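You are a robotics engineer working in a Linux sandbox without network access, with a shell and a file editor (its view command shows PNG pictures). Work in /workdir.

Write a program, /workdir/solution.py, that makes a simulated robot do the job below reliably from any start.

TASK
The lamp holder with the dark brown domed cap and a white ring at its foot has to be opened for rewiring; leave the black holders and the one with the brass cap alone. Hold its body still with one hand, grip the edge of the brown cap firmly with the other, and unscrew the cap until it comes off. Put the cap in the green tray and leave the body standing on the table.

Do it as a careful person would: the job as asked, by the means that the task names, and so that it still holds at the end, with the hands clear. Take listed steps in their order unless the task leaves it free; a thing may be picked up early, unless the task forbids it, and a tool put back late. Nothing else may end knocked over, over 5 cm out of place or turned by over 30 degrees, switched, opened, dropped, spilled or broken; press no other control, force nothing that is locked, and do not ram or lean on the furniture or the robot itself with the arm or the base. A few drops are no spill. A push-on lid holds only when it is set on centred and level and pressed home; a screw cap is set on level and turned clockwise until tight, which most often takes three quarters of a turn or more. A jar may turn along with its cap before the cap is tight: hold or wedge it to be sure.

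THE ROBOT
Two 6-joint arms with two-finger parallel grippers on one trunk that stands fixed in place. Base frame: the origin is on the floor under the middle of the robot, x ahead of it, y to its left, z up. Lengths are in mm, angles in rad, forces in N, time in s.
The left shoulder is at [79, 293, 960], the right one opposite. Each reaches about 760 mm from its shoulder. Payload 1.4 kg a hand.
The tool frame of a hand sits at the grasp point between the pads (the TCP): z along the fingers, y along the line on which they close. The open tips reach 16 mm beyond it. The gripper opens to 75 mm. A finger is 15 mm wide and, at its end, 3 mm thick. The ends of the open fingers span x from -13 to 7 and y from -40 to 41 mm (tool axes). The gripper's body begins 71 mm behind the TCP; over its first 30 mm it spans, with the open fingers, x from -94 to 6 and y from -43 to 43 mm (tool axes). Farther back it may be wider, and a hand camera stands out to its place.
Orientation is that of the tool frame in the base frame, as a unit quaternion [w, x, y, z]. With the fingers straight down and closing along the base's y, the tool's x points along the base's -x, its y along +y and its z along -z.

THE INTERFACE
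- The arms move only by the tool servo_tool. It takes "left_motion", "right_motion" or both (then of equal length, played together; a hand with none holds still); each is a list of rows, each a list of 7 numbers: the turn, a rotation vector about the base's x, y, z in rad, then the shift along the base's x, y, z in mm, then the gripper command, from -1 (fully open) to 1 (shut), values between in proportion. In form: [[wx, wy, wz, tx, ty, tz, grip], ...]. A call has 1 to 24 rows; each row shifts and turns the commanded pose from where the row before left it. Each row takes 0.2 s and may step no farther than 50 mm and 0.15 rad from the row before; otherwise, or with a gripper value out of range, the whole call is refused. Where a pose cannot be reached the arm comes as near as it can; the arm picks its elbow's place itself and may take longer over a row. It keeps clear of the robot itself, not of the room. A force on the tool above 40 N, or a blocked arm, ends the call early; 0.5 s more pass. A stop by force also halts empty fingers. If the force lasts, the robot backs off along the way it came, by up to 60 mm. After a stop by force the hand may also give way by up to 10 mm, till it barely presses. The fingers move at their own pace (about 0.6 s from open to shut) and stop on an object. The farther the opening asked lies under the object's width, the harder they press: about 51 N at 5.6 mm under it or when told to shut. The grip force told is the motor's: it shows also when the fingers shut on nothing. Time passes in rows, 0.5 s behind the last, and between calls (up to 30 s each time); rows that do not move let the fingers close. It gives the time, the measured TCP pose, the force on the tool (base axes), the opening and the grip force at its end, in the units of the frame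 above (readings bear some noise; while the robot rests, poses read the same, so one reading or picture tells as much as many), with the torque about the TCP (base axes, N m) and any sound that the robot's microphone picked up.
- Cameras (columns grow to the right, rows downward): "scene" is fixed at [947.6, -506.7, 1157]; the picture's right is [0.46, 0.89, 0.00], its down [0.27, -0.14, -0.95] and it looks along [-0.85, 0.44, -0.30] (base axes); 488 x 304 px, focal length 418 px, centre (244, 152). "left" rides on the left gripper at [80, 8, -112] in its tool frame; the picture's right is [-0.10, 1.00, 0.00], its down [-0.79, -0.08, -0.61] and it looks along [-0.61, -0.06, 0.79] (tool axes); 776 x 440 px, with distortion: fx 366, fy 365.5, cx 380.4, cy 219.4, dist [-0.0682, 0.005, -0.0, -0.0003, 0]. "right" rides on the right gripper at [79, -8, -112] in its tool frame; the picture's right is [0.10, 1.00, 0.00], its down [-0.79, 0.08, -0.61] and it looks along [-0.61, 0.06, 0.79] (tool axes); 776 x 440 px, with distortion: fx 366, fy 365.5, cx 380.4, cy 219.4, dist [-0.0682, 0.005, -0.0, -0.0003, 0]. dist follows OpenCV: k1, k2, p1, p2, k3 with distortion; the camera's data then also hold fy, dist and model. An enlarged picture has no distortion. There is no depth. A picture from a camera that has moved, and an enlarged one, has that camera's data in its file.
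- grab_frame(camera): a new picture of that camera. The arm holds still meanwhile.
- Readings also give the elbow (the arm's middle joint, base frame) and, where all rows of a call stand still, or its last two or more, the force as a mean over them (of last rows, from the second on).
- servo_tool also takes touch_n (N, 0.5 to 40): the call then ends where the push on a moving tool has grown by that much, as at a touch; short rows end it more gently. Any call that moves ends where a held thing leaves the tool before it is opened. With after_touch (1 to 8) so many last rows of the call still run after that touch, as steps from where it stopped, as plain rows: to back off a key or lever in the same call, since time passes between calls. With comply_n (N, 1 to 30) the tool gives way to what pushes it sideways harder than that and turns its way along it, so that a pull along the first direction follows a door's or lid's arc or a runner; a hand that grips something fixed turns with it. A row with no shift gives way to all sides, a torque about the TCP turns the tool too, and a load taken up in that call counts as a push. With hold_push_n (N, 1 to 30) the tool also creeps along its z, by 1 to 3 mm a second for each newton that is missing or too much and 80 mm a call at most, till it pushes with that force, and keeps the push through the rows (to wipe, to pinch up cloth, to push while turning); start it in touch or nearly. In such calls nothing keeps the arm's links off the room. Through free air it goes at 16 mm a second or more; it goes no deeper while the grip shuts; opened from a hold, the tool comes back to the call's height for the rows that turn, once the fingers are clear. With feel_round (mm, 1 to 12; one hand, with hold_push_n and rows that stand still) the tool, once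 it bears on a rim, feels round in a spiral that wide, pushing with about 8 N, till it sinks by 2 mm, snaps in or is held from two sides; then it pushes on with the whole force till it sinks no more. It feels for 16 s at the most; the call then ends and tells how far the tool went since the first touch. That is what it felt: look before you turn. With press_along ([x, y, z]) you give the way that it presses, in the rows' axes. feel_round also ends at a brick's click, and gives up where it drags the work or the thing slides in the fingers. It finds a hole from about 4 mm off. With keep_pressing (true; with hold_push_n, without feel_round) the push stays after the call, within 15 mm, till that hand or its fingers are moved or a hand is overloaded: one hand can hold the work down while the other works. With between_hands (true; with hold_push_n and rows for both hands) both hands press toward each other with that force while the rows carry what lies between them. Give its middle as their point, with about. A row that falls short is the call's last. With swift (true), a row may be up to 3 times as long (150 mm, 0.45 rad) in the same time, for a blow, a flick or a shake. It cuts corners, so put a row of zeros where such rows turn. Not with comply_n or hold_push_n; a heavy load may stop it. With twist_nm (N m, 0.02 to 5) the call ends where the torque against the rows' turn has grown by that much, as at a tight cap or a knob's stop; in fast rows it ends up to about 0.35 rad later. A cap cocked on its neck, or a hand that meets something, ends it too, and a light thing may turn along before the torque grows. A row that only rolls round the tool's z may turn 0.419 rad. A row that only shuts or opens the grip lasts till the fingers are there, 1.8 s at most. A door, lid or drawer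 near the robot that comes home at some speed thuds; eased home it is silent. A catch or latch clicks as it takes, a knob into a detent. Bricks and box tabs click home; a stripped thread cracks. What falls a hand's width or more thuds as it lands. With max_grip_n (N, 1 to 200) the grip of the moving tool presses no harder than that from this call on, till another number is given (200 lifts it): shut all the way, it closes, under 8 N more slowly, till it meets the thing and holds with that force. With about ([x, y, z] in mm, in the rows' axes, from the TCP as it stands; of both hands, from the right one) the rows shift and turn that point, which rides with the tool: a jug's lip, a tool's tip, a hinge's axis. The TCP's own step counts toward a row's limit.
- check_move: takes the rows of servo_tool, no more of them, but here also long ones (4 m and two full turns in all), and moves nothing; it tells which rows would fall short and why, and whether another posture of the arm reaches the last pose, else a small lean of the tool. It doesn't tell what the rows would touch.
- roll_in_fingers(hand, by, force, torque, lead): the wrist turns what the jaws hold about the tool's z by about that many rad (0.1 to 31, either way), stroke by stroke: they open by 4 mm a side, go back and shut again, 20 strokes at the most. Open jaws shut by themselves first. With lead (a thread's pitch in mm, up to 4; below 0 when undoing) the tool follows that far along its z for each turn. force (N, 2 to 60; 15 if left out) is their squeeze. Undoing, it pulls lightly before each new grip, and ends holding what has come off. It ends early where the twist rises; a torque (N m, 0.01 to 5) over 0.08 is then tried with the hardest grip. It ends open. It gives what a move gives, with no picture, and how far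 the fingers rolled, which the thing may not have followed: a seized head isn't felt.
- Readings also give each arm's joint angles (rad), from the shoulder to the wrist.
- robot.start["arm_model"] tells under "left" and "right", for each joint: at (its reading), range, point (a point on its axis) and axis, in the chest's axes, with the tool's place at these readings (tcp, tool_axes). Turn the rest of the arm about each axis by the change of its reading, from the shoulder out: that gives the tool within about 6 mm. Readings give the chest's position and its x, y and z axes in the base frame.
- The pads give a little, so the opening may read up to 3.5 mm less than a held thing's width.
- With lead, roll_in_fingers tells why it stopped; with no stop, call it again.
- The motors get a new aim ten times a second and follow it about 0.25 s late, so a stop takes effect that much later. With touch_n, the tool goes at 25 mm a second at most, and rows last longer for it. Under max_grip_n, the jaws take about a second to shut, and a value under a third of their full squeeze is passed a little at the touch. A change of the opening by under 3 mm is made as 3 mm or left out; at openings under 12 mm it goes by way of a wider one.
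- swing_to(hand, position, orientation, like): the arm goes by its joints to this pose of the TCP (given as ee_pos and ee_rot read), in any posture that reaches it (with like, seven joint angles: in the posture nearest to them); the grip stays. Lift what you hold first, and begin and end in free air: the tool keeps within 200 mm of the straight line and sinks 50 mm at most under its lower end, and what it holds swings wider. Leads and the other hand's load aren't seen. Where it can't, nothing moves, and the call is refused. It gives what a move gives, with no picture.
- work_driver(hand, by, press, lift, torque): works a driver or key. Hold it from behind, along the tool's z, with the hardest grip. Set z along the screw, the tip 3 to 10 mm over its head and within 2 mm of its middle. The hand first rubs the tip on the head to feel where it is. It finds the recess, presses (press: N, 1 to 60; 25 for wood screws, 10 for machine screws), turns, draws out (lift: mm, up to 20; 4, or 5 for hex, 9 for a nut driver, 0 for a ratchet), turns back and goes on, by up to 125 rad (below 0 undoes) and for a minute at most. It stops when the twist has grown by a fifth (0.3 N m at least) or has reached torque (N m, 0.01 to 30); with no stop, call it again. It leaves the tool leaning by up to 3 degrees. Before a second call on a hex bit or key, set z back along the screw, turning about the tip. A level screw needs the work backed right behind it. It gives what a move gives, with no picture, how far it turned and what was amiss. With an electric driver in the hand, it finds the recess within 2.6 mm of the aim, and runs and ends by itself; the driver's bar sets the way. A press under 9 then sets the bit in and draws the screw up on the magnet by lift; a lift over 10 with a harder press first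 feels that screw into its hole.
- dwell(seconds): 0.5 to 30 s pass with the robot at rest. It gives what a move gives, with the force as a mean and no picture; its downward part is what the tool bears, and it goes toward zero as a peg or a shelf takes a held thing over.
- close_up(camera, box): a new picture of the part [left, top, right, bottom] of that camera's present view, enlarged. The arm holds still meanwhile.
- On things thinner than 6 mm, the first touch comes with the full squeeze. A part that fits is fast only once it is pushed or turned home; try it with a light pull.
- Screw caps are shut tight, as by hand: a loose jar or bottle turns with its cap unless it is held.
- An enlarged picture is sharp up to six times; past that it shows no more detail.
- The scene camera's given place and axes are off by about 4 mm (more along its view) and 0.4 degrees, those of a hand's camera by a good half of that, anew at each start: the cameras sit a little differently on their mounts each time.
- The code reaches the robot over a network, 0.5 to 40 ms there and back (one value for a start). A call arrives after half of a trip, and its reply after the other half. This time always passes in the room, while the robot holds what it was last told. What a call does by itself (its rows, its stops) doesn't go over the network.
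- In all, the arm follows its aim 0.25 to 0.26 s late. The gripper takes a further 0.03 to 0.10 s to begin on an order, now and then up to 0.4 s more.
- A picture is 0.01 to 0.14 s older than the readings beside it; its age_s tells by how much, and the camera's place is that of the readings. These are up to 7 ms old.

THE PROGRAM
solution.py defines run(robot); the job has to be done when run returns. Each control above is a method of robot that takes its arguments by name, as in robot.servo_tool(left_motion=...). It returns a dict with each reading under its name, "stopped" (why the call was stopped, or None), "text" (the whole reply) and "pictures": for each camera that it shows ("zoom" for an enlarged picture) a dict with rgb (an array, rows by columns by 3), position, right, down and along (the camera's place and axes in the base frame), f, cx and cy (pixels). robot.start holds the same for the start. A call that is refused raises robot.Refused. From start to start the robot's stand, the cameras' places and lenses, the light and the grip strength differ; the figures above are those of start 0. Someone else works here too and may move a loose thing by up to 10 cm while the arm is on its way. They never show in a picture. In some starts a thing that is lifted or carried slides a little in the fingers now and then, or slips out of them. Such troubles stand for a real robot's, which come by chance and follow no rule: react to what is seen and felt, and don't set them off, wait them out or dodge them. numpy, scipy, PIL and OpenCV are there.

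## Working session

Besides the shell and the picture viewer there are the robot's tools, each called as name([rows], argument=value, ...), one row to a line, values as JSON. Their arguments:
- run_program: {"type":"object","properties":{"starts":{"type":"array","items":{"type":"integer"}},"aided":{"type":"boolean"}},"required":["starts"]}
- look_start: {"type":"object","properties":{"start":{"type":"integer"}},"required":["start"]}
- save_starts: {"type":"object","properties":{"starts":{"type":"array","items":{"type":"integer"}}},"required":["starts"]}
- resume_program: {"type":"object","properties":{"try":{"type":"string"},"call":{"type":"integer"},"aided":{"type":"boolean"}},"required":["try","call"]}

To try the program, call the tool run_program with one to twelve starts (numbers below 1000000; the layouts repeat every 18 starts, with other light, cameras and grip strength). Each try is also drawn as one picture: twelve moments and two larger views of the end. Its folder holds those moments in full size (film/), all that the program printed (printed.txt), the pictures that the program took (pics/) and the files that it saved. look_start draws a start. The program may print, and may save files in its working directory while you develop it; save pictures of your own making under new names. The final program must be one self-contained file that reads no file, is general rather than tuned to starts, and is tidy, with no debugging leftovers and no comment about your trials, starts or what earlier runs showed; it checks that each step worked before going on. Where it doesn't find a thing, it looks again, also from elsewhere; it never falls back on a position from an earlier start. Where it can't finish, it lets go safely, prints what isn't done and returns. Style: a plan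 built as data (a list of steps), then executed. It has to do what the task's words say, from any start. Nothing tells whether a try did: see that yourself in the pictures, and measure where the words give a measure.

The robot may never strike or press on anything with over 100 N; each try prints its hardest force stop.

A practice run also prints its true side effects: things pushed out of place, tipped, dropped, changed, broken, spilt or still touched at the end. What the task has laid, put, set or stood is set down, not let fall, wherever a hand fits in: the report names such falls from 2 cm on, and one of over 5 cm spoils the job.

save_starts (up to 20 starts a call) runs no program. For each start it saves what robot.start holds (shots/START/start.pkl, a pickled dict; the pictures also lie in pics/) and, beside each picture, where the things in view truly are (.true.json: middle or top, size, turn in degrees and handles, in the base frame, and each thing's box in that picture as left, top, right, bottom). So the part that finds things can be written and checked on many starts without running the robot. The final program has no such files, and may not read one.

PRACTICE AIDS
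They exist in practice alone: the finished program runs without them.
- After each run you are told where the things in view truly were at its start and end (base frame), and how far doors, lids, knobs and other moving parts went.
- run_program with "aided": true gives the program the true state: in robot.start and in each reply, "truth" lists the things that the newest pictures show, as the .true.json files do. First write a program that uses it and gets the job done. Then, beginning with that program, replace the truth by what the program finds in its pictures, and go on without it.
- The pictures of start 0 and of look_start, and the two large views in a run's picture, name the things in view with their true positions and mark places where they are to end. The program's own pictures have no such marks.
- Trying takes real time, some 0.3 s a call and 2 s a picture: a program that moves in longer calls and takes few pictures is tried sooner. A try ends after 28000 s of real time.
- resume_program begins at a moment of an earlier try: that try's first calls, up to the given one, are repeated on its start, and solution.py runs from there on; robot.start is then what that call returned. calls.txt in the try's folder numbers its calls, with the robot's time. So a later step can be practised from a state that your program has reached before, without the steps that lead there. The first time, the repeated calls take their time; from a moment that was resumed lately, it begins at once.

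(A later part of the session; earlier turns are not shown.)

View /workdir/pics/a.png

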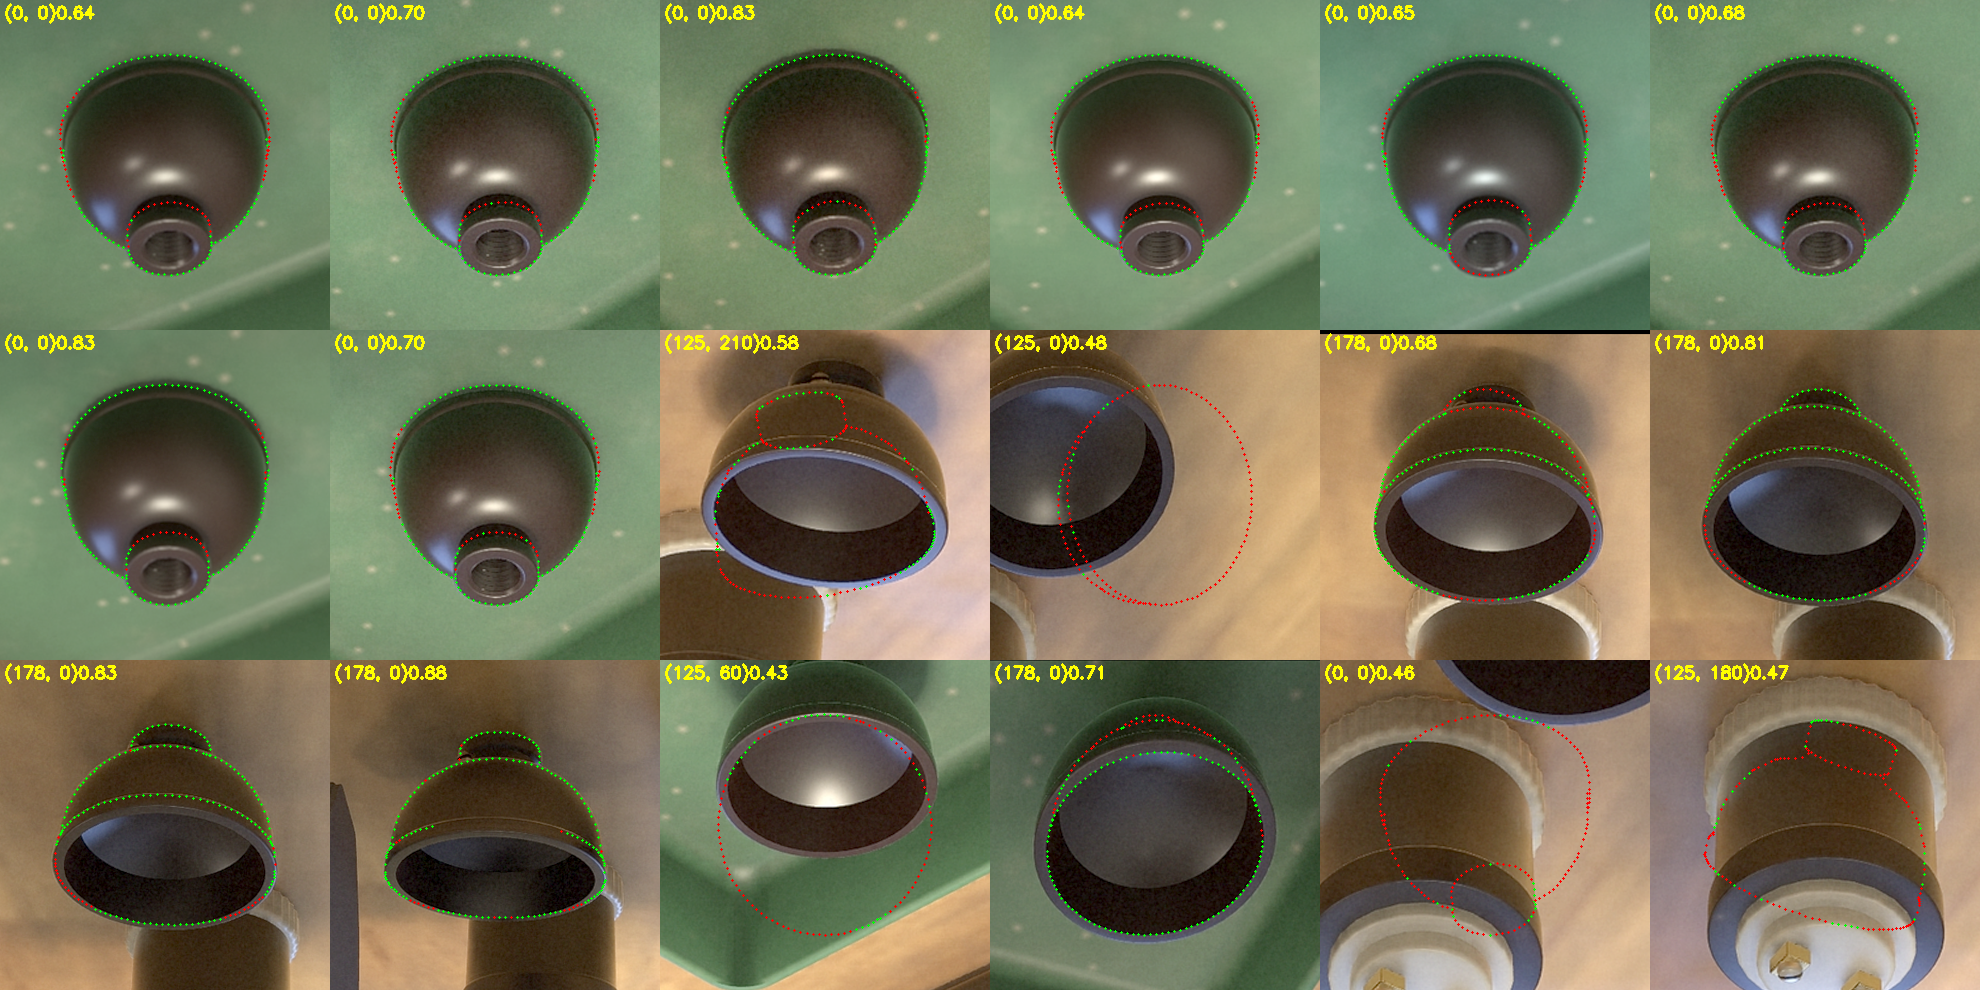

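```bash
cd /workdir && cat build.sh && wc -l src/*.py && cat src/a_base.py src/b_vis.py
```

```text
#!/bin/bash
# build.sh FILE: debug build with FILE as the job
cd /workdir && cat src/a_base.py src/b_vis.py src/b2_find.py src/c_arm.py "$@" src/z_debug.py > solution.py && python -m py_compile solution.py
  106 src/a_base.py
  144 src/b2_find.py
  277 src/b_vis.py
  214 src/c_arm.py
  388 src/d_job.py
  283 src/old_job.py
  232 src/old_vis.py
  218 src/x_arm.py
   14 src/x_explore.py
   15 src/x_restore.py
   58 src/z_debug.py
 1949 total
"""Unscrews the cap of the brown lamp holder and lays it in the green tray."""
from collections import namedtuple
from contextlib import suppress

import cv2
import numpy as np
from scipy.optimize import least_squares
from scipy.spatial.transform import Rotation

UP = np.array([0.0, 0.0, 1.0])

# Outlines as (radius, height) from foot to top. Creases are circles on the flank that show as edges:
# (radius, height, 1 or -1 where the side toward the foot is the brighter or the darker one).
# Rims are such circles on top, signed by their outer side as they glint from straight above.
BODY = np.array([(18.0, 0.0), (18.0, 6.7), (16.3, 6.9), (16.3, 26.9), (17.1, 27.0), (17.1, 33.1)])
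INSERT = np.array([(13.2, 33.2), (13.2, 35.5), (10.0, 35.6), (10.0, 38.3)])
CAP = np.array([(17.65, 0.0), (17.65, 2.1), (17.15, 2.4), (17.1, 4.7), (16.7, 7.7), (15.65, 10.7),
                (13.8, 13.7), (11.1, 16.1), (6.1, 18.1), (6.1, 20.2), (6.8, 20.3), (6.8, 23.7)])
BODY_CREASES = ((16.3, 6.9, 1),)
INSERT_CREASES = ((13.2, 33.3, -1),)
CAP_RIMS = ((4.8, 23.7, 1), (6.7, 23.7, -1))
CAP_SEAT, CAP_MIDDLE = 33.3, 4.0
# The ways in which a loose cap can rest: its tilt, the azimuth of that tilt's axis, and the height of its middle.
CAP_RESTS = [(0, 0, 4.0), (178, 0, 19.7)] + [(125, azimuth, 16.8) for azimuth in range(0, 360, 30)]
TRAY = np.array([110.0, 130.0, 28.0])

# The corner of a fingertip on the camera's side, in the tool frame of shut fingers.
TIP = np.array([5.5, 0.0, 15.5])
# Edges of a finger's silhouette: from, to, and the way out of the finger.
FINGER_EDGES = np.array([
    [(4.4, 0.06, 15.5), (-4.6, 0.06, 15.5), (0, -1, 0)],
    [(-7.1, 0.06, 13.8), (-20.0, 0.06, -1.2), (0, -1, 0)],
    [(5.5, 3.03, 13.9), (5.5, 6.3, -4.5), (0, 1, 0)],
    [(5.5, 1.0, 15.4), (5.5, 2.1, 15.4), (0.7, 0, 0.7)]])
# How far each joint trails its command through friction, in rad.
JOINT_LAG = np.array([0.0035, 0.012, 0.009, 0.009, 0.007, 0.006])


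class Trouble(Exception):
    """A step did not have its effect."""


def unit(v):
    v = np.asarray(v, float)
    return v / np.maximum(np.linalg.norm(v, axis=-1, keepdims=True), 1e-9)


def turn(rotvec):
    return Rotation.from_rotvec(rotvec).as_matrix()


def rotvec(rotation):
    return Rotation.from_matrix(rotation).as_rotvec()


def heading(degrees):
    return np.array([np.cos(np.radians(degrees)), np.sin(np.radians(degrees)), 0.0])


def frame(position=(0, 0, 0), rotation=np.eye(3)):
    pose = np.eye(4)
    pose[:3, :3], pose[:3, 3] = rotation, position
    return pose


def place(pose, points):
    return np.asarray(points, float) @ pose[:3, :3].T + pose[:3, 3]


def standing(foot, axis):
    """The frame of a round thing from its foot and its axis."""
    cross = np.cross(UP, axis)
    return frame(foot, turn(unit(cross) * np.arctan2(np.linalg.norm(cross), axis[2])))


def posture(azimuth, lean, tip=(0, 0, 0)):
    """A tool pose with level jaws and its fingertips at tip.

    The camera is on the side opposite to the azimuth; a lean above zero tips it up over the
    fingertips, one below zero tips it down behind them. Angles are in degrees.
    """
    rotation = turn(np.radians(azimuth) * UP) @ turn((0, np.radians(lean), 0)) @ np.diag([-1.0, 1, -1])
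    return frame(np.asarray(tip, float) - rotation @ TIP, rotation)


def grasp(azimuth, lean, height, past):
    """A posture at a standing thing, its fingertips so high and so far past the axis."""
    return posture(azimuth, lean, height * UP - np.sign(lean) * past * heading(azimuth))


def raised(pose, height):
    return frame(height * UP) @ pose


def backed(pose, distance):
    """A tool pose drawn back along its fingers."""
    return pose @ frame(-distance * UP)


def tip_gap(pose, other):
    return np.linalg.norm(place(pose, TIP) - place(other, TIP))


def angle_gap(pose, other):
    return np.degrees(np.linalg.norm(rotvec(pose[:3, :3] @ other[:3, :3].T)))


class View:
    """A picture together with the geometry of its camera."""

    def __init__(self, picture, shift=(0, 0, 0)):
        self.rgb = np.asarray(picture["rgb"])
        self.height, self.width = self.rgb.shape[:2]
        self.position = np.asarray(picture["position"], float) + shift
        u, _, vt = np.linalg.svd(np.array([picture[k] for k in ("right", "down", "along")], float))
        self.axes = u @ vt
        self.focal = np.array([picture["f"], picture.get("fy") or picture["f"]], float)
        self.centre = np.array([picture["cx"], picture["cy"]], float)
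        dist = picture.get("dist")
        self.k1, self.k2 = (0.0, 0.0) if dist is None else dist[:2]
        self.tone = cv2.GaussianBlur(np.log(self.rgb.astype(np.float32) + 25), (0, 0), 0.7)
        self.grey = self.tone.mean(-1)

    def project(self, points):
        local = (np.asarray(points, float) - self.position) @ self.axes.T
        xy = local[..., :2] / np.maximum(local[..., 2:], 1e-3)
        r2 = np.minimum((xy ** 2).sum(-1, keepdims=True), 3.0)
        return xy * (1 + self.k1 * r2 + self.k2 * r2 ** 2) * self.focal + self.centre

    def ray(self, pixels):
        seen = (np.asarray(pixels, float) - self.centre) / self.focal
        xy = seen
        for _ in range(6):
            r2 = (xy ** 2).sum(-1, keepdims=True)
            xy = seen / (1 + self.k1 * r2 + self.k2 * r2 ** 2)
        return unit(np.concatenate([xy, np.ones_like(xy[..., :1])], -1) @ self.axes)

    def inside(self, pixels, margin=2):
        return ((pixels > margin) & (pixels < (self.width - margin, self.height - margin))).all(-1)

    def scale(self, point):
        """Pixels per mm at a point."""
        return self.focal[0] / max((point - self.position) @ self.axes[2], 1.0)

    def sample(self, pixels, image=None):
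        image = self.tone if image is None else image
        flat = np.asarray(pixels, np.float32).reshape(-1, 2) - 0.5
        count = len(flat)
        flat = np.resize(flat, (-(-count // 1024) * 1024, 2)).reshape(-1, 1024, 2)
        values = cv2.remap(image, flat, None, cv2.INTER_LINEAR, borderMode=cv2.BORDER_REPLICATE)
        return values.reshape(-1, *image.shape[2:])[:count].reshape(*pixels.shape[:-1], *image.shape[2:])


def holder_shape(lift):
    """Profile, creases and rims of the holder with its cap so far up; None stands for no cap."""
    if lift is None:
        return np.vstack([BODY, INSERT]), BODY_CREASES + INSERT_CREASES, ()
    rim = CAP_SEAT + max(lift, 0.0)
    neck = [INSERT[0], (INSERT[0, 0], rim - 0.05)]
    return np.vstack([BODY, neck, CAP + (0, rim)]), BODY_CREASES, np.add(CAP_RIMS, (0, rim, 0))


def round_outline(eye, foot, axis, profile, creases, rims):
    """Visible edges of a round thing: points, the way out across each, and the sign of the step."""
    towards = eye - foot
    eye_z = towards @ axis
    radial = towards - eye_z * axis
    eye_r = max(np.linalg.norm(radial), 1e-3)
    e1 = unit(radial + 1e-6 * np.cross(axis, (1, 0.3, 0)))
    axes = np.array([e1, np.cross(axis, e1), axis])
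    step = np.diff(profile, axis=0)
    slope = np.arctan2(-step[:, 0], step[:, 1])
    rows = []

    def dark(r, z):
        return int(z > BODY[2, 1] and (r > INSERT[0, 0] or z > INSERT[-1, 1]))

    def circle(r, z):
        phi = np.linspace(-np.pi, np.pi, max(12, int(r * 6)), endpoint=False)
        return phi, np.arctan((eye_r * np.cos(phi) - r) / (z - eye_z + 1e-6))

    for k, (r, z) in enumerate(profile):
        low = slope[k - 1] if k else -np.pi / 2
        high = slope[k] if k < len(slope) else np.pi / 2
        if high > low:
            phi, lean = circle(r, z)
            keep = (lean >= low) & (lean <= high)
            rows += [(r, z, a, b, dark(r, z)) for a, b in zip(phi[keep], lean[keep])]
        length = np.linalg.norm(step[k]) if k < len(slope) else 0
        if length > 1.5:
            count = int(length / 1.1)
            for r1, z1 in profile[k] + np.outer((np.arange(count) + 0.5) / count, step[k]):
                c = (r1 + np.tan(high) * (z1 - eye_z)) / eye_r
                if abs(c) < 1:
                    rows += [(r1, z1, s * np.arccos(c), high, dark(r1, z1)) for s in (1, -1)]
    for r, z, sign in creases:
        for phi, lean in zip(*circle(r, z)):
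            if eye_r * np.cos(phi) > r + 0.25 * eye_r:
                rows.append((r, z, phi, lean + np.pi * (lean > 0), sign))
    for r, z, sign in rims:
        if eye_z - z > 0.3 * eye_r:
            rows += [(r, z, a, b, sign * (eye_z - z > 2.5 * eye_r)) for a, b in zip(*circle(r, z))]
    r, z, phi, lean, signs = np.array(rows).T
    points = np.stack([r * np.cos(phi), r * np.sin(phi), z], -1)
    across = np.stack([np.cos(lean) * np.cos(phi), np.cos(lean) * np.sin(phi), np.sin(lean)], -1)
    way = unit((eye_r, 0, eye_z) - points)
    path = points[:, None] + way[:, None] * np.arange(1.0, 70, 1.0)[:, None]
    solid = np.interp(path[..., 2], profile[:, 1], profile[:, 0], left=0, right=0)
    seen = (np.hypot(path[..., 0], path[..., 1]) > solid - 0.12).all(1)
    return foot + points[seen] @ axes, across[seen] @ axes, signs[seen]


def find_edges(view, pixels, normals, signs, reach):
    """Offset along each normal of the best edge within reach, and its strength."""
    steps = np.arange(-np.ceil(reach) - 1, np.ceil(reach) + 1.1, 0.5)
    along = np.stack([-normals[:, 1], normals[:, 0]], -1)
    line = pixels[:, None] + normals[:, None] * steps[:, None]
    tone = np.mean([view.sample(line + along[:, None] * s) for s in (-2.0, -1.0, 0.0, 1.0, 2.0)], 0)
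    change = tone[:, 4:] - tone[:, :-4]
    steps = steps[2:-2]
    strength = np.sqrt((change ** 2).mean(-1))
    strength = np.where(change.mean(-1) * signs[:, None] < 0, 0.35 * strength, strength)
    peak = np.zeros_like(strength, bool)
    peak[:, 1:-1] = (strength[:, 1:-1] >= strength[:, :-2]) & (strength[:, 1:-1] >= strength[:, 2:])
    merit = np.where(peak, np.sqrt(strength) * np.exp(-0.5 * (steps / (0.8 * reach)) ** 2), 0)
    best = merit.argmax(1).clip(1, len(steps) - 2)
    rows = np.arange(len(pixels))
    a, b, c = (strength[rows, best + k] for k in (-1, 0, 1))
    fine = 0.25 * (a - c) / np.minimum(a - 2 * b + c, -1e-6)
    return steps[best] + fine.clip(-0.3, 0.3), np.where(merit[rows, best] > 0, b, 0)


def image_normals(view, points, across):
    pixels = view.project(points)
    tangent = np.cross(across, points - view.position)
    along = unit(view.project(points + 0.1 * unit(tangent)) - pixels)
    normals = np.stack([-along[:, 1], along[:, 0]], -1)
    outward = ((view.project(points + 0.1 * across) - pixels) * normals).sum(-1, keepdims=True)
    return pixels, normals * np.sign(outward)


def fit_edges(view, outline, prior, reaches):
    """Moves an outline onto the picture's edges.

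    outline(x) gives points, directions and signs for the parameters x, and how each parameter
    moves each point; prior is (start, mean, sigma).
    Returns the parameters and the share of the outline that was found.
    """
    x, mean, sigma = (np.array(v, float) for v in prior)
    for reach in reaches:
        points, across, signs, motions = outline(x)
        scale = view.scale(points.mean(0))
        pixels, normals = image_normals(view, points, across)
        usable = view.inside(pixels, 4)
        if usable.sum() < 15:
            return x, 0.0
        points, pixels, normals, signs = points[usable], pixels[usable], normals[usable], signs[usable]
        offsets, strength = find_edges(view, pixels, normals, signs, max(reach * scale, 1.6))
        moved = points + 0.01 * motions[:, usable]
        jacobian = ((view.project(moved) - pixels) * normals).sum(-1).T / 0.01
        trust = np.clip((strength - 0.02) / 0.2, 0, 1)
        noise = max(0.3 * reach * scale, 0.55)
        delta = np.zeros_like(x)
        for _ in range(5):
            residual = offsets - jacobian @ delta
            weight = trust / (1 + (residual / noise) ** 2) ** 2 / (2.5 * noise) ** 2
            information = (jacobian.T * weight) @ jacobian + np.diag(sigma ** -2)
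            delta = np.linalg.solve(information, (jacobian.T * weight) @ offsets + (mean - x) / sigma ** 2)
        x = x + delta
    found = (np.abs(residual) < 2 * noise) & (strength > 0.05)
    DEBUG('fit', pixels, normals, offsets, found, points, residual / scale)
    return x, found.mean()


def match_outline(view, points, across, signs, moves, slack):
    """How well an outline lies on the picture's edges, give or take a slack, after each of these moves."""
    normals = image_normals(view, points, across)[1]
    gap = max(slack * view.scale(points.mean(0)), 1.2)
    soft = cv2.GaussianBlur(view.grey, (0, 0), 0.6 * gap)
    placed = view.project(points + moves)
    change = view.sample(placed + gap * normals, soft) - view.sample(placed - gap * normals, soft)
    merit = np.where(signs != 0, change * signs, 0.5 * np.abs(change)).clip(-0.15, 0.45)
    return (merit * view.inside(placed)).mean(1)


def best_shifts(view, outline, side, depth, count=1):
    """The shifts across and along the line of sight, well apart from each other, that suit an outline best."""
    points, across, signs = (v[::2] for v in outline[:3])
    sight = unit(points.mean(0) - view.position)
    right = unit(np.cross(view.axes[1], sight))
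    steps = np.stack(np.meshgrid(side, side, depth), -1).reshape(-1, 3)
    shifts = steps @ np.array([right, np.cross(sight, right), sight])
    score, best = match_outline(view, points, across, signs, shifts[:, None], 0.7 * (side[1] - side[0])), []
    while len(best) < count and score.max() > -1:
        best.append(shifts[score.argmax()])
        score[np.linalg.norm((steps - steps[score.argmax()])[:, :2], axis=1) < 5] = -1
    return best


def fit_round(view, guess, shape, spread, lean_spread, lift_spread=0.0):
    """A round thing near a guess; shape(rise) gives its profile and creases with the cap risen by so much.

    Returns its frame, that rise, and the share of its outline that shows.
    """
    middle, leans = place(guess, CAP_SEAT * UP), guess[:3, :2].T
    sigma = [spread] * 3 + [np.radians(lean_spread)] * 2 + [max(lift_spread, 0.01)]

    def pose(x):
        axis = turn(x[3:5] @ leans) @ guess[:3, 2]
        return middle + x[:3] - CAP_SEAT * axis, axis

    def outline(x):
        foot, axis = pose(x)
        points, across, signs = round_outline(view.position, foot, axis, *shape(x[5]))
        motions = [*(np.tile(way, (len(points), 1)) for way in np.eye(3)),
                   *(np.cross(way, points - middle - x[:3]) for way in leans),
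                   np.outer((points - foot) @ axis > CAP_SEAT - 0.05, axis)]
        return points, across, signs, np.array(motions)

    def refine(x):
        x[:3] += best_shifts(view, outline(x), np.arange(-2, 2.1, 0.7), np.linspace(-1, 1, 7) * min(spread, 8))[0]
        *edges, motions = outline(x)
        tilts = floor_grid(np.zeros(3), 2, 0.25).reshape(-1, 3)[:, :2]
        score = match_outline(view, *edges, np.tensordot(tilts * sigma[3], motions[3:5], 1), 0.45)
        x[3:5] = tilts[(score - 0.002 * (tilts ** 2).sum(1)).argmax()] * sigma[3]
        return fit_edges(view, outline, (x, np.zeros(6), sigma), (1.5, 1.5, 1.0, 0.7, 0.5, 0.4))

    best = np.zeros(6), 0.0
    side, depth = np.arange(-spread, spread + 0.1, 1.5), np.linspace(-1, 1, 5) * min(spread, 24)
    for shift in best_shifts(view, outline(best[0]), side, depth, 6):
        best = max(best, refine(np.append(shift, np.zeros(3))), key=lambda fit: fit[1])
        if best[1] > 0.62:
            break
    return standing(*pose(best[0])), best[0][5], best[1]


def fit_holder(view, guess, lift, spread, lean_spread, lift_spread=0.0):
    """The holder near a guess: its frame, the lift of its cap, and the share of its outline that shows."""
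    if lift is None:
        found, _, share = fit_round(view, guess, lambda _: holder_shape(None), spread, lean_spread)
        return found, None, share
    found, rise, share = fit_round(view, guess, lambda rise: holder_shape(lift + rise), spread, lean_spread, lift_spread)
    return found, max(lift + rise, 0.0), share


def fit_cap(view, foot, spread):
    """The loose cap near a point of the table, however it rests: the point below it, and the share that shows."""
    best = foot, 0.0
    disc = floor_grid(np.zeros(3), 8, 2.0).reshape(-1, 3) @ view.axes
    ring = np.array([25 * heading(azimuth) for azimuth in range(0, 360, 15)]) @ view.axes
    for tilt, azimuth, height in CAP_RESTS:
        axis = turn(np.radians(tilt) * heading(azimuth)) @ UP
        guess = standing(foot + height * UP - (CAP_SEAT + CAP_MIDDLE) * axis, axis)
        found, _, share = fit_round(view, guess, lambda _: (CAP + (0, CAP_SEAT), (), ()), spread, 6)
        middle = place(found, (CAP_SEAT + CAP_MIDDLE) * UP)
        within, around = (np.median(view.sample(view.project(middle + v), view.grey)) for v in (disc, ring))
        if within < around - 0.25 and share > best[1]:
            sight = middle - view.position
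            best = view.position + sight * (foot[2] + height - view.position[2]) / sight[2] - height * UP, share
            DEBUG('capfit', tilt, azimuth, share, middle, around - within)
    return best


def camera_shift(view, pose, opening):
    """Where a hand's camera truly sits against its given place, told by the fingertips (tool axes)."""
    steps = np.linspace(0, 1, 9)[:, None, None]
    start, end, out = FINGER_EDGES.transpose(1, 0, 2)
    along = unit(end - start)
    out = unit(out - (out * along).sum(-1, keepdims=True) * along)
    points = (start + steps * (end - start)).reshape(-1, 3) + (0, opening / 2, 0)
    across = np.tile(out, (len(steps), 1))
    tangents = np.tile(along, (len(steps), 1))
    points, across, tangents = (np.vstack([v, v * (1, -1, 1)]) for v in (points, across, tangents))
    points, across, tangents = place(pose, points), across @ pose[:3, :3].T, tangents @ pose[:3, :3].T
    square = unit(np.cross(tangents, points - view.position))
    across = square * np.sign((square * across).sum(-1, keepdims=True))
    signs = np.ones(len(points))
    start = best_shifts(view, (points, across, signs), np.arange(-8, 8.1, 0.8), (-5, 0, 5))[0]
    motions = np.tile(np.eye(3)[:, None], (1, len(points), 1))
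    shift, share = fit_edges(view, lambda x: (points + x, across, signs, motions),
                             (start, np.zeros(3), np.full(3, 3.0)), (1.2, 0.8, 0.5, 0.4))
    return -shift @ pose[:3, :3], share
```

```bash
cd /workdir && cat src/b2_find.py src/c_arm.py
```

```text
# The tone from which on a picture is overexposed.
GLARE = np.log(272)



def floor_grid(middle, reach, pitch):
    """Points of a level square about a middle."""
    side = np.arange(-reach, reach + 0.1, pitch)
    return middle + np.stack(np.meshgrid(side, side, (0.0,), indexing="ij"), -1)[:, :, 0]


def shades(view, feet, offsets):
    """Brightness at offsets (toward the camera, across, up) from each foot; NaN outside the picture."""
    towards = unit((view.position - feet) * (1, 1, 0))
    axes = np.stack([towards, np.cross(UP, towards), np.broadcast_to(UP, feet.shape)], -2)
    pixels = view.project(feet[..., None, :] + np.asarray(offsets, float) @ axes)
    return np.where(view.inside(pixels), view.sample(pixels, view.grey), np.nan)


def darkness(view, feet, height):
    """How much darker than its surroundings a round thing of this height is at each of these feet."""
    levels = np.linspace(min(13, height / 2), height - 13, 3)
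    inner = shades(view, feet, [(10 * (z < 30), side, z) for side in (-10, 0, 10) for z in levels])
    outer = shades(view, feet, [(0, side, z) for side in (-24, 24) for z in levels]
                   + [(a, side, z) for a, z in ((22, 0), (-19, height + 4)) for side in (-12, 12)])
    inner, outer = np.sort(inner, -1), np.sort(outer, -1)
    return np.nan_to_num(outer[..., 2] - inner[..., -2] + outer.mean(-1) - inner.mean(-1)) / 2


def dark_spots(view, feet, height, count=4):
    """The few places among these feet where a dark round thing most likely stands."""
    feet = feet.reshape(-1, 3)
    feet = feet[view.inside(view.project(feet))]
    if not len(feet):
        return []
    score, pixels, spots = darkness(view, feet, height), view.project(feet + height / 2 * UP), []
    while len(spots) < count and score.max() > 0.35:
        best = score.argmax()
        spots.append(feet[best])
        DEBUG('spot', feet[best], score[best])
        score[np.linalg.norm(pixels - pixels[best], axis=1) < 30 * view.scale(feet[best])] = 0
    return spots


def true_range(view, foot, lift):
    """Slides a foot along its line of sight till the holder's outline has the size that shows."""
    outline = round_outline(view.position, foot, UP, *holder_shape(lift))
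    depth = np.linspace(-0.24, 0.24, 13) * np.linalg.norm(foot - view.position)
    return foot + best_shifts(view, outline, np.arange(-9, 9.1, 1.5), depth)[0]


def colours(view, holder, radius, height, arc):
    """The middling log colour on the near side of a circle round the holder."""
    eye = place(np.linalg.inv(holder), view.position)
    angles = np.arctan2(eye[1], eye[0]) + np.radians(np.linspace(-arc, arc, 15))
    circle = np.stack([radius * np.cos(angles), radius * np.sin(angles), np.full(15, height)], -1)
    return np.median(view.sample(view.project(place(holder, circle))), 0)


def bare_table(view, table, foot, cells):
    """Which cells show the table's colour or the holder that stands at this foot, and which show at all."""
    pixels = view.project(cells)
    red, green, blue = np.moveaxis(view.sample(pixels), -1, 0)
    warm = red - blue > 0.35 * (table[0] - table[2])
    bare = (warm | (red > GLARE)) & (red > table[0] - 0.85) & (red > green - 0.02) & (red < green + 0.7)
    for height in range(0, 61, 10):
        middle = foot + height * UP
        bare |= np.linalg.norm(pixels - view.project(middle), axis=-1) < 27 * view.scale(middle)
    seen = view.inside(pixels)
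    return bare & seen, seen


def green_outline(view):
    """Pixels along the outside of the largest green patch, without those at the picture's border or at a finger."""
    red, green, blue = np.moveaxis(cv2.GaussianBlur(view.tone, (0, 0), 1.0), -1, 0)
    mask = cv2.morphologyEx(np.uint8((green - red > 0.06) & (green - blue > 0.08)), cv2.MORPH_OPEN, np.ones((3, 3)))
    joined = cv2.connectedComponents(cv2.dilate(mask, np.ones((9, 9))))[1] * mask
    sizes = np.bincount(joined.ravel(), minlength=2)[1:]
    if sizes.max() < 1500:
        raise Trouble("no green tray shows")
    patch = np.uint8(joined == 1 + sizes.argmax())
    pixels = np.vstack(cv2.findContours(patch, cv2.RETR_EXTERNAL, cv2.CHAIN_APPROX_NONE)[0])[:, 0]
    hull = cv2.convexHull(pixels)
    pixels = np.array([p for p in pixels[::3] + 0.0 if cv2.pointPolygonTest(hull, tuple(p), True) < 2]) + 0.5
    beyond = view.sample(pixels + 7 * unit(pixels - hull[:, 0].mean(0)))[:, 0]
    return pixels[view.inside(pixels, 3) & (beyond > np.percentile(red, 75) - 0.9)]


def fit_tray(view, level, level_spread):
    """The frame of the green tray, which stands on a table at about this level."""
    rays = view.ray(green_outline(view))
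    rays = rays[rays[:, 2] < -0.1]
    if len(rays) < 25:
        raise Trouble("too little of the green tray shows")
    ranges = (level + TRAY[2] - view.position[2]) / rays[:, 2]
    (x, y), _, angle = cv2.minAreaRect(np.float32(view.position + ranges[:, None] * rays)[:, :2].copy())
    box = np.array([(a, b, c) for a in (-0.5, 0.5) for b in (-0.5, 0.5) for c in (0, 1)]) * TRAY

    def misfit(p):
        corners = place(frame(p[:3], turn(p[3] * UP)), box) - view.position
        local = corners @ view.axes.T
        ring = corners[cv2.convexHull(np.float32(local[:, :2] / np.maximum(local[:, 2:], 1)), returnPoints=False)[:, 0]]
        outward = unit(np.cross(np.roll(ring, -1, 0), ring))
        return np.append((rays @ outward.T).max(1) * ranges / 5, (p[2] - level) / level_spread)

    best = min((least_squares(misfit, (x, y, level, np.radians(angle + side)), loss="cauchy", f_scale=0.5,
                              x_scale=(5, 5, 5, 0.1), diff_step=1e-4) for side in (0, 90)), key=lambda fit: fit.cost)
    share = np.mean(np.abs(best.fun) < 0.6)
    DEBUG('note', f'tray {best.x[:3]} yaw {np.degrees(best.x[3]):.0f} share {share:.2f} n {len(rays)}')
    DEBUG('tray', view.project(view.position + rays), np.abs(best.fun[:-1]) < 0.6, view.project(place(frame(best.x[:3], turn(best.x[3] * UP)), box)))
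    if share < 0.6:
        raise Trouble("the green patch is not shaped like the tray")
    return frame(best.x[:3], turn(best.x[3] * UP))


def is_brown_holder(view, holder):
    """Whether a thing of the holder's shape has a white ring at its foot and a dark, brownish cap."""
    ring = max((colours(view, holder, 17.8, z, 55) for z in (1.5, 3, 4.5, 6, 7.5)), key=lambda tone: tone[2])
    cap, table = colours(view, holder, 16, 42, 70), colours(view, holder, 32, 0, 100)
    DEBUG('note', f'ring {ring[2] - cap[2]:.2f} {ring[2] - ring[0] - table[2] + table[0]:.2f} cap {table[0] - cap[0]:.2f} {cap[0] - cap[2]:.2f}')
    white = ring[2] > cap[2] + 0.5 and ring[2] - ring[0] > table[2] - table[0] + 0.1
    return white and cap[0] < table[0] - 0.4 and cap[0] > cap[2] + 0.1


class TableMap:
    """How far each place on the table is from the nearest thing other than the holder."""

    PITCH = 4.0

    def __init__(self, views, foot):
        cells = floor_grid(np.array([400.0, -100.0, foot[2]]), 360, self.PITCH)
        around = floor_grid(foot, 80, 8.0)
        tones = np.vstack([view.sample(view.project(around))[view.inside(view.project(around))] for view in views])
        table = np.median(tones[tones[:, 0] > np.percentile(tones[:, 0], 80) - 0.6], 0)
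        bare, seen = np.any([bare_table(view, table, foot, cells) for view in views], 0)
        taken = cv2.morphologyEx(np.uint8(seen & ~bare), cv2.MORPH_OPEN, np.ones((2, 2)))
        self.corner = cells[0, 0, :2]
        self.room = cv2.distanceTransform(1 - taken, cv2.DIST_L2, 5) * self.PITCH
        DEBUG('data', self.room)

    def clearances(self, points):
        cells = np.rint((np.asarray(points)[:, :2] - self.corner) / self.PITCH).astype(int)
        return self.room[tuple(cells.clip(0, len(self.room) - 1).T)]

class Hand:
    """One arm with its gripper and its camera. All poses are in the terms of this arm's readings."""

    def __init__(self, robot, name, readings):
        self.robot, self.name, self.readings = robot, name, readings
        self.aim = self.pose
        self.grip = -1.0
        self.lead = np.array([-JOINT_LAG, JOINT_LAG])
        model = robot.start["arm_model"][name]
        self.moving = np.ptp(model["range"], axis=1) > 0
        self.chain = [np.array(model[key], float)[self.moving] for key in ("at", "point", "axis")]
        self.tool = np.array(model["tcp"], float)
        self.base = self.chain[1][0] + robot.start["chest position"]
        self.lens = View(robot.start["pictures"][name])
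        self.lens_pose = self.pose
        self.lens_shift = np.zeros(3)
        self.last_view = self.lens

    @property
    def pose(self):
        w, x, y, z = self.readings[self.name + "_ee_rot"]
        return frame(self.readings[self.name + "_ee_pos"], Rotation.from_quat((x, y, z, w)).as_matrix())

    @property
    def opening(self):
        return self.readings[self.name + "_opening"]

    @property
    def tip(self):
        return place(self.pose, TIP)

    @property
    def holding(self):
        return self.grip > 0 and self.opening > 12

    def azimuth_to(self, point):
        """The azimuth at which the arm reaches straight out to a point."""
        return np.degrees(np.arctan2(point[1] - self.base[1], point[0] - self.base[0]))

    def call(self, control, **arguments):
        try:
            reply = getattr(self.robot, control)(**arguments)
        except self.robot.Refused as refusal:
            self.aim = self.pose
            raise Trouble(f"the robot refused: {refusal}") from refusal
        self.readings.update(reply)
        return reply

    def jacobian(self, joints):
        """Turn and shift of the tool for each joint."""
        moved, points, axes = np.eye(4), [], []
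        for angle, at, point, axis in zip(joints, *self.chain):
            points.append(place(moved, point))
            axes.append(moved[:3, :3] @ axis)
            rotation = turn(unit(axis) * (angle - at))
            moved = moved @ frame(point - rotation @ point, rotation)
        return np.hstack([axes, np.cross(axes, place(moved, self.tool) - points)]).T

    def joint_step(self, joints, start, end):
        weight = np.repeat([200.0, 1.0], 3)
        jacobian = self.jacobian(joints) * weight[:, None]
        return np.linalg.solve(jacobian.T @ jacobian + 25 * np.eye(6), jacobian.T @ (row(start, end) * weight))

    def follow(self, aims, **options):
        """Sends the commanded pose through these poses."""
        rows = []
        for aim in aims:
            step = row(self.aim, aim)
            parts = int(max(np.linalg.norm(step[:3]) / 0.14, np.linalg.norm(step[3:]) / 45)) + 1
            rows += [[*map(float, step / parts), self.grip]] * parts
            self.aim = aim
        for first in range(0, len(rows), 24):
            reply = self.call("servo_tool", **{self.name + "_motion": rows[first:first + 24]}, **options)
            if reply["stopped"] or "out of reach" in reply["text"]:
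                self.aim = self.pose
                raise Trouble(f"the {self.name} hand was stopped: {reply['stopped'] or 'out of reach'}")

    def move(self, target, speed=25.0, free=True):
        """Takes the fingertips straight to a pose, leading each joint by as much as its friction holds back."""
        start = self.pose
        spin = rotvec(target[:3, :3] @ start[:3, :3].T)
        count = int(max(tip_gap(start, target) / speed, np.linalg.norm(spin) / min(0.012 * speed, 0.11))) + 1
        joints = np.array(self.readings[self.name + "_joint angles"])[self.moving]
        owed, way, before, aims = np.zeros(6), np.zeros(6), start, []
        for share in np.arange(1, count + 1) / count:
            rotation = turn(share * spin) @ start[:3, :3]
            tip = (1 - share) * place(start, TIP) + share * place(target, TIP)
            pose = frame(tip - rotation @ TIP, rotation)
            step = self.joint_step(joints, before, pose)
            joints, owed, before = joints + step, owed + step, pose
            way = np.where(np.abs(owed) > 0.12 * JOINT_LAG + 0.0004, np.sign(owed), way)
            owed[way == np.sign(owed)] = 0
            lead = self.jacobian(joints) @ (self.lead[1] * (way > 0) + self.lead[0] * (way < 0))
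            aims.append(frame(pose[:3, 3] + lead[3:], turn(lead[:3]) @ rotation))
        self.follow(aims)
        if free and tip_gap(self.pose, target) < 8:
            short = np.clip(self.joint_step(joints, self.pose, target), -0.5 * JOINT_LAG, 0.5 * JOINT_LAG)
            self.lead += 0.4 * short * np.array([way < 0, way > 0])
            self.lead = np.clip(self.lead, np.outer((-2, 0), JOINT_LAG), np.outer((0, 2), JOINT_LAG))
        DEBUG('move', self, target)
        if free and tip_gap(self.pose, target) > 14:
            raise Trouble(f"the {self.name} hand does not get to its aim")

    def settle(self, target, speed=8.0, within=2.0):
        """Moves to a pose and corrects what the arm falls short of it."""
        for _ in range(3):
            self.move(target, speed)
            if tip_gap(self.pose, target) < within:
                break

    def touch_down(self, most):
        """Lowers the hand till the table stops it; tells whether it did."""
        start = self.pose
        for depth in np.arange(3.0, most + 6, 3.0):
            self.move(raised(start, -depth), 3.0, free=False)
            if place(self.pose, TIP)[2] - place(start, TIP)[2] + depth > 3.5:
                self.follow([self.pose])
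                return True
        return False

    def set_opening(self, opening, force=200):
        """Opens or shuts the fingers while the arm rests."""
        self.grip = float(np.clip(1 - opening / 37.5, -1, 1))
        rest = self.pose
        for _ in range(6):
            before = self.opening
            self.follow([rest] * 2, max_grip_n=force)
            if abs(self.opening - opening) < 2 or abs(self.opening - before) < 0.3:
                break

    def take(self, force, what):
        """Shuts the fingers on the holder or on one of its parts."""
        self.set_opening(0, force)
        self.check_hold(what)

    def check_hold(self, what):
        if not 20 < self.opening < 40:
            raise Trouble(f"the {self.name} hand does not hold {what}")

    def draw_back(self):
        """Opens the fingers and takes them off the work."""
        self.set_opening(max(self.opening, 52))
        self.move(backed(self.pose, 80), 12)

    def view(self, picture):
        return View(picture, self.pose[:3, :3] @ self.lens_shift)

    def look(self):
        return self.view(self.call("grab_frame", camera=self.name)["pictures"][self.name])

    def look_at(self, point, radius):
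        """An enlarged view of a ball of space."""
        point = place(self.lens_pose @ np.linalg.inv(self.pose), point)
        size = np.array([self.lens.width, self.lens.height])
        half = size / 2 * np.clip(2 * radius * self.lens.scale(point) / size[1], 0.2, 1)
        middle = np.clip(self.lens.project(point), half, size - half)
        box = [int(v) for v in (*(middle - half), *(middle + half))]
        return self.view(self.call("close_up", camera=self.name, box=box)["pictures"]["zoom"])

    def calibrate(self):
        """Finds the true place of the camera on the hand; tells whether the fingertips showed well enough."""
        self.lens_shift = np.zeros(3)
        view = self.look_at(place(self.pose, (0, 0, 8)), 0.3 * self.opening + 14)
        shift, share = camera_shift(view, self.pose, self.opening)
        DEBUG('note', f'{self.name} lens {shift} {share:.2f}')
        self.lens_shift = shift
        return share > 0.72

    def locate(self, guess, spread, lean_spread, lift=0.0, lift_spread=0.0):
        """The frame of the holder near a guess and the lift of its cap."""
        view = self.look_at(place(guess, 28 * UP), 36 + spread)
        DEBUG('data', view.position, guess, lift, spread, lean_spread, lift_spread)
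        found, lift, share = fit_holder(view, guess, lift, spread, lean_spread, lift_spread)
        DEBUG('note', f'{self.name} sees foot {found[:3, 3]} moved {found[:3, 3] - guess[:3, 3]} axis {np.degrees(found[:2, 2])} lift {lift and round(lift, 2)} share {share:.2f}')
        if share < 0.45 or colours(view, found, 15, 28, 40).mean() > np.percentile(view.grey, 90) - 0.4:
            raise Trouble("the holder is not where it was seen")
        self.last_view = view
        return found, lift

    def locate_cap(self, guess, spread):
        """The point of the table on which the loose cap lies, near a guess."""
        foot, share = fit_cap(self.look_at(guess + 12 * UP, 28 + spread), guess, spread)
        DEBUG('note', f'{self.name} sees cap {foot} moved {foot - guess} share {share:.2f}')
        if share < 0.62:
            raise Trouble("the cap is not where it was seen")
        return foot

    def seek(self, view, feet, lift):
        """The frame of the brown holder if it stands at one of these feet in a wide view, else None."""
        height = holder_shape(lift)[0][-1, 1]
        for foot in dark_spots(view, feet, height):
            rough, _, share = fit_holder(view, frame(true_range(view, foot, lift)), lift, 12, 4, 0)
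            DEBUG('note', f'candidate {rough[:3, 3]} share {share:.2f} dark {darkness(view, rough[:3, 3], height):.2f}')
            if share > 0.56:
                with suppress(Trouble):
                    found, _ = self.locate(rough, 20, 4, lift)
                    if lift is None or is_brown_holder(self.last_view, found):
                        return found
        return None

    def approach(self, holder, grip, way, stages, lift):
        """Nears a grip on the holder in stages of (distance, doubt), and looks anew at each."""
        for distance, spread in stages:
            target = frame(distance * way) @ holder @ grip
            self.settle(target, 25 if tip_gap(self.pose, target) > 70 else 9, 2 + distance / 25)
            holder, _ = self.locate(holder, spread, 4, lift)
        return holder


def row(start, end):
    """Turn and shift from one pose to another."""
    return np.concatenate([rotvec(end[:3, :3] @ start[:3, :3].T), end[:3, 3] - start[:3, 3]])
```

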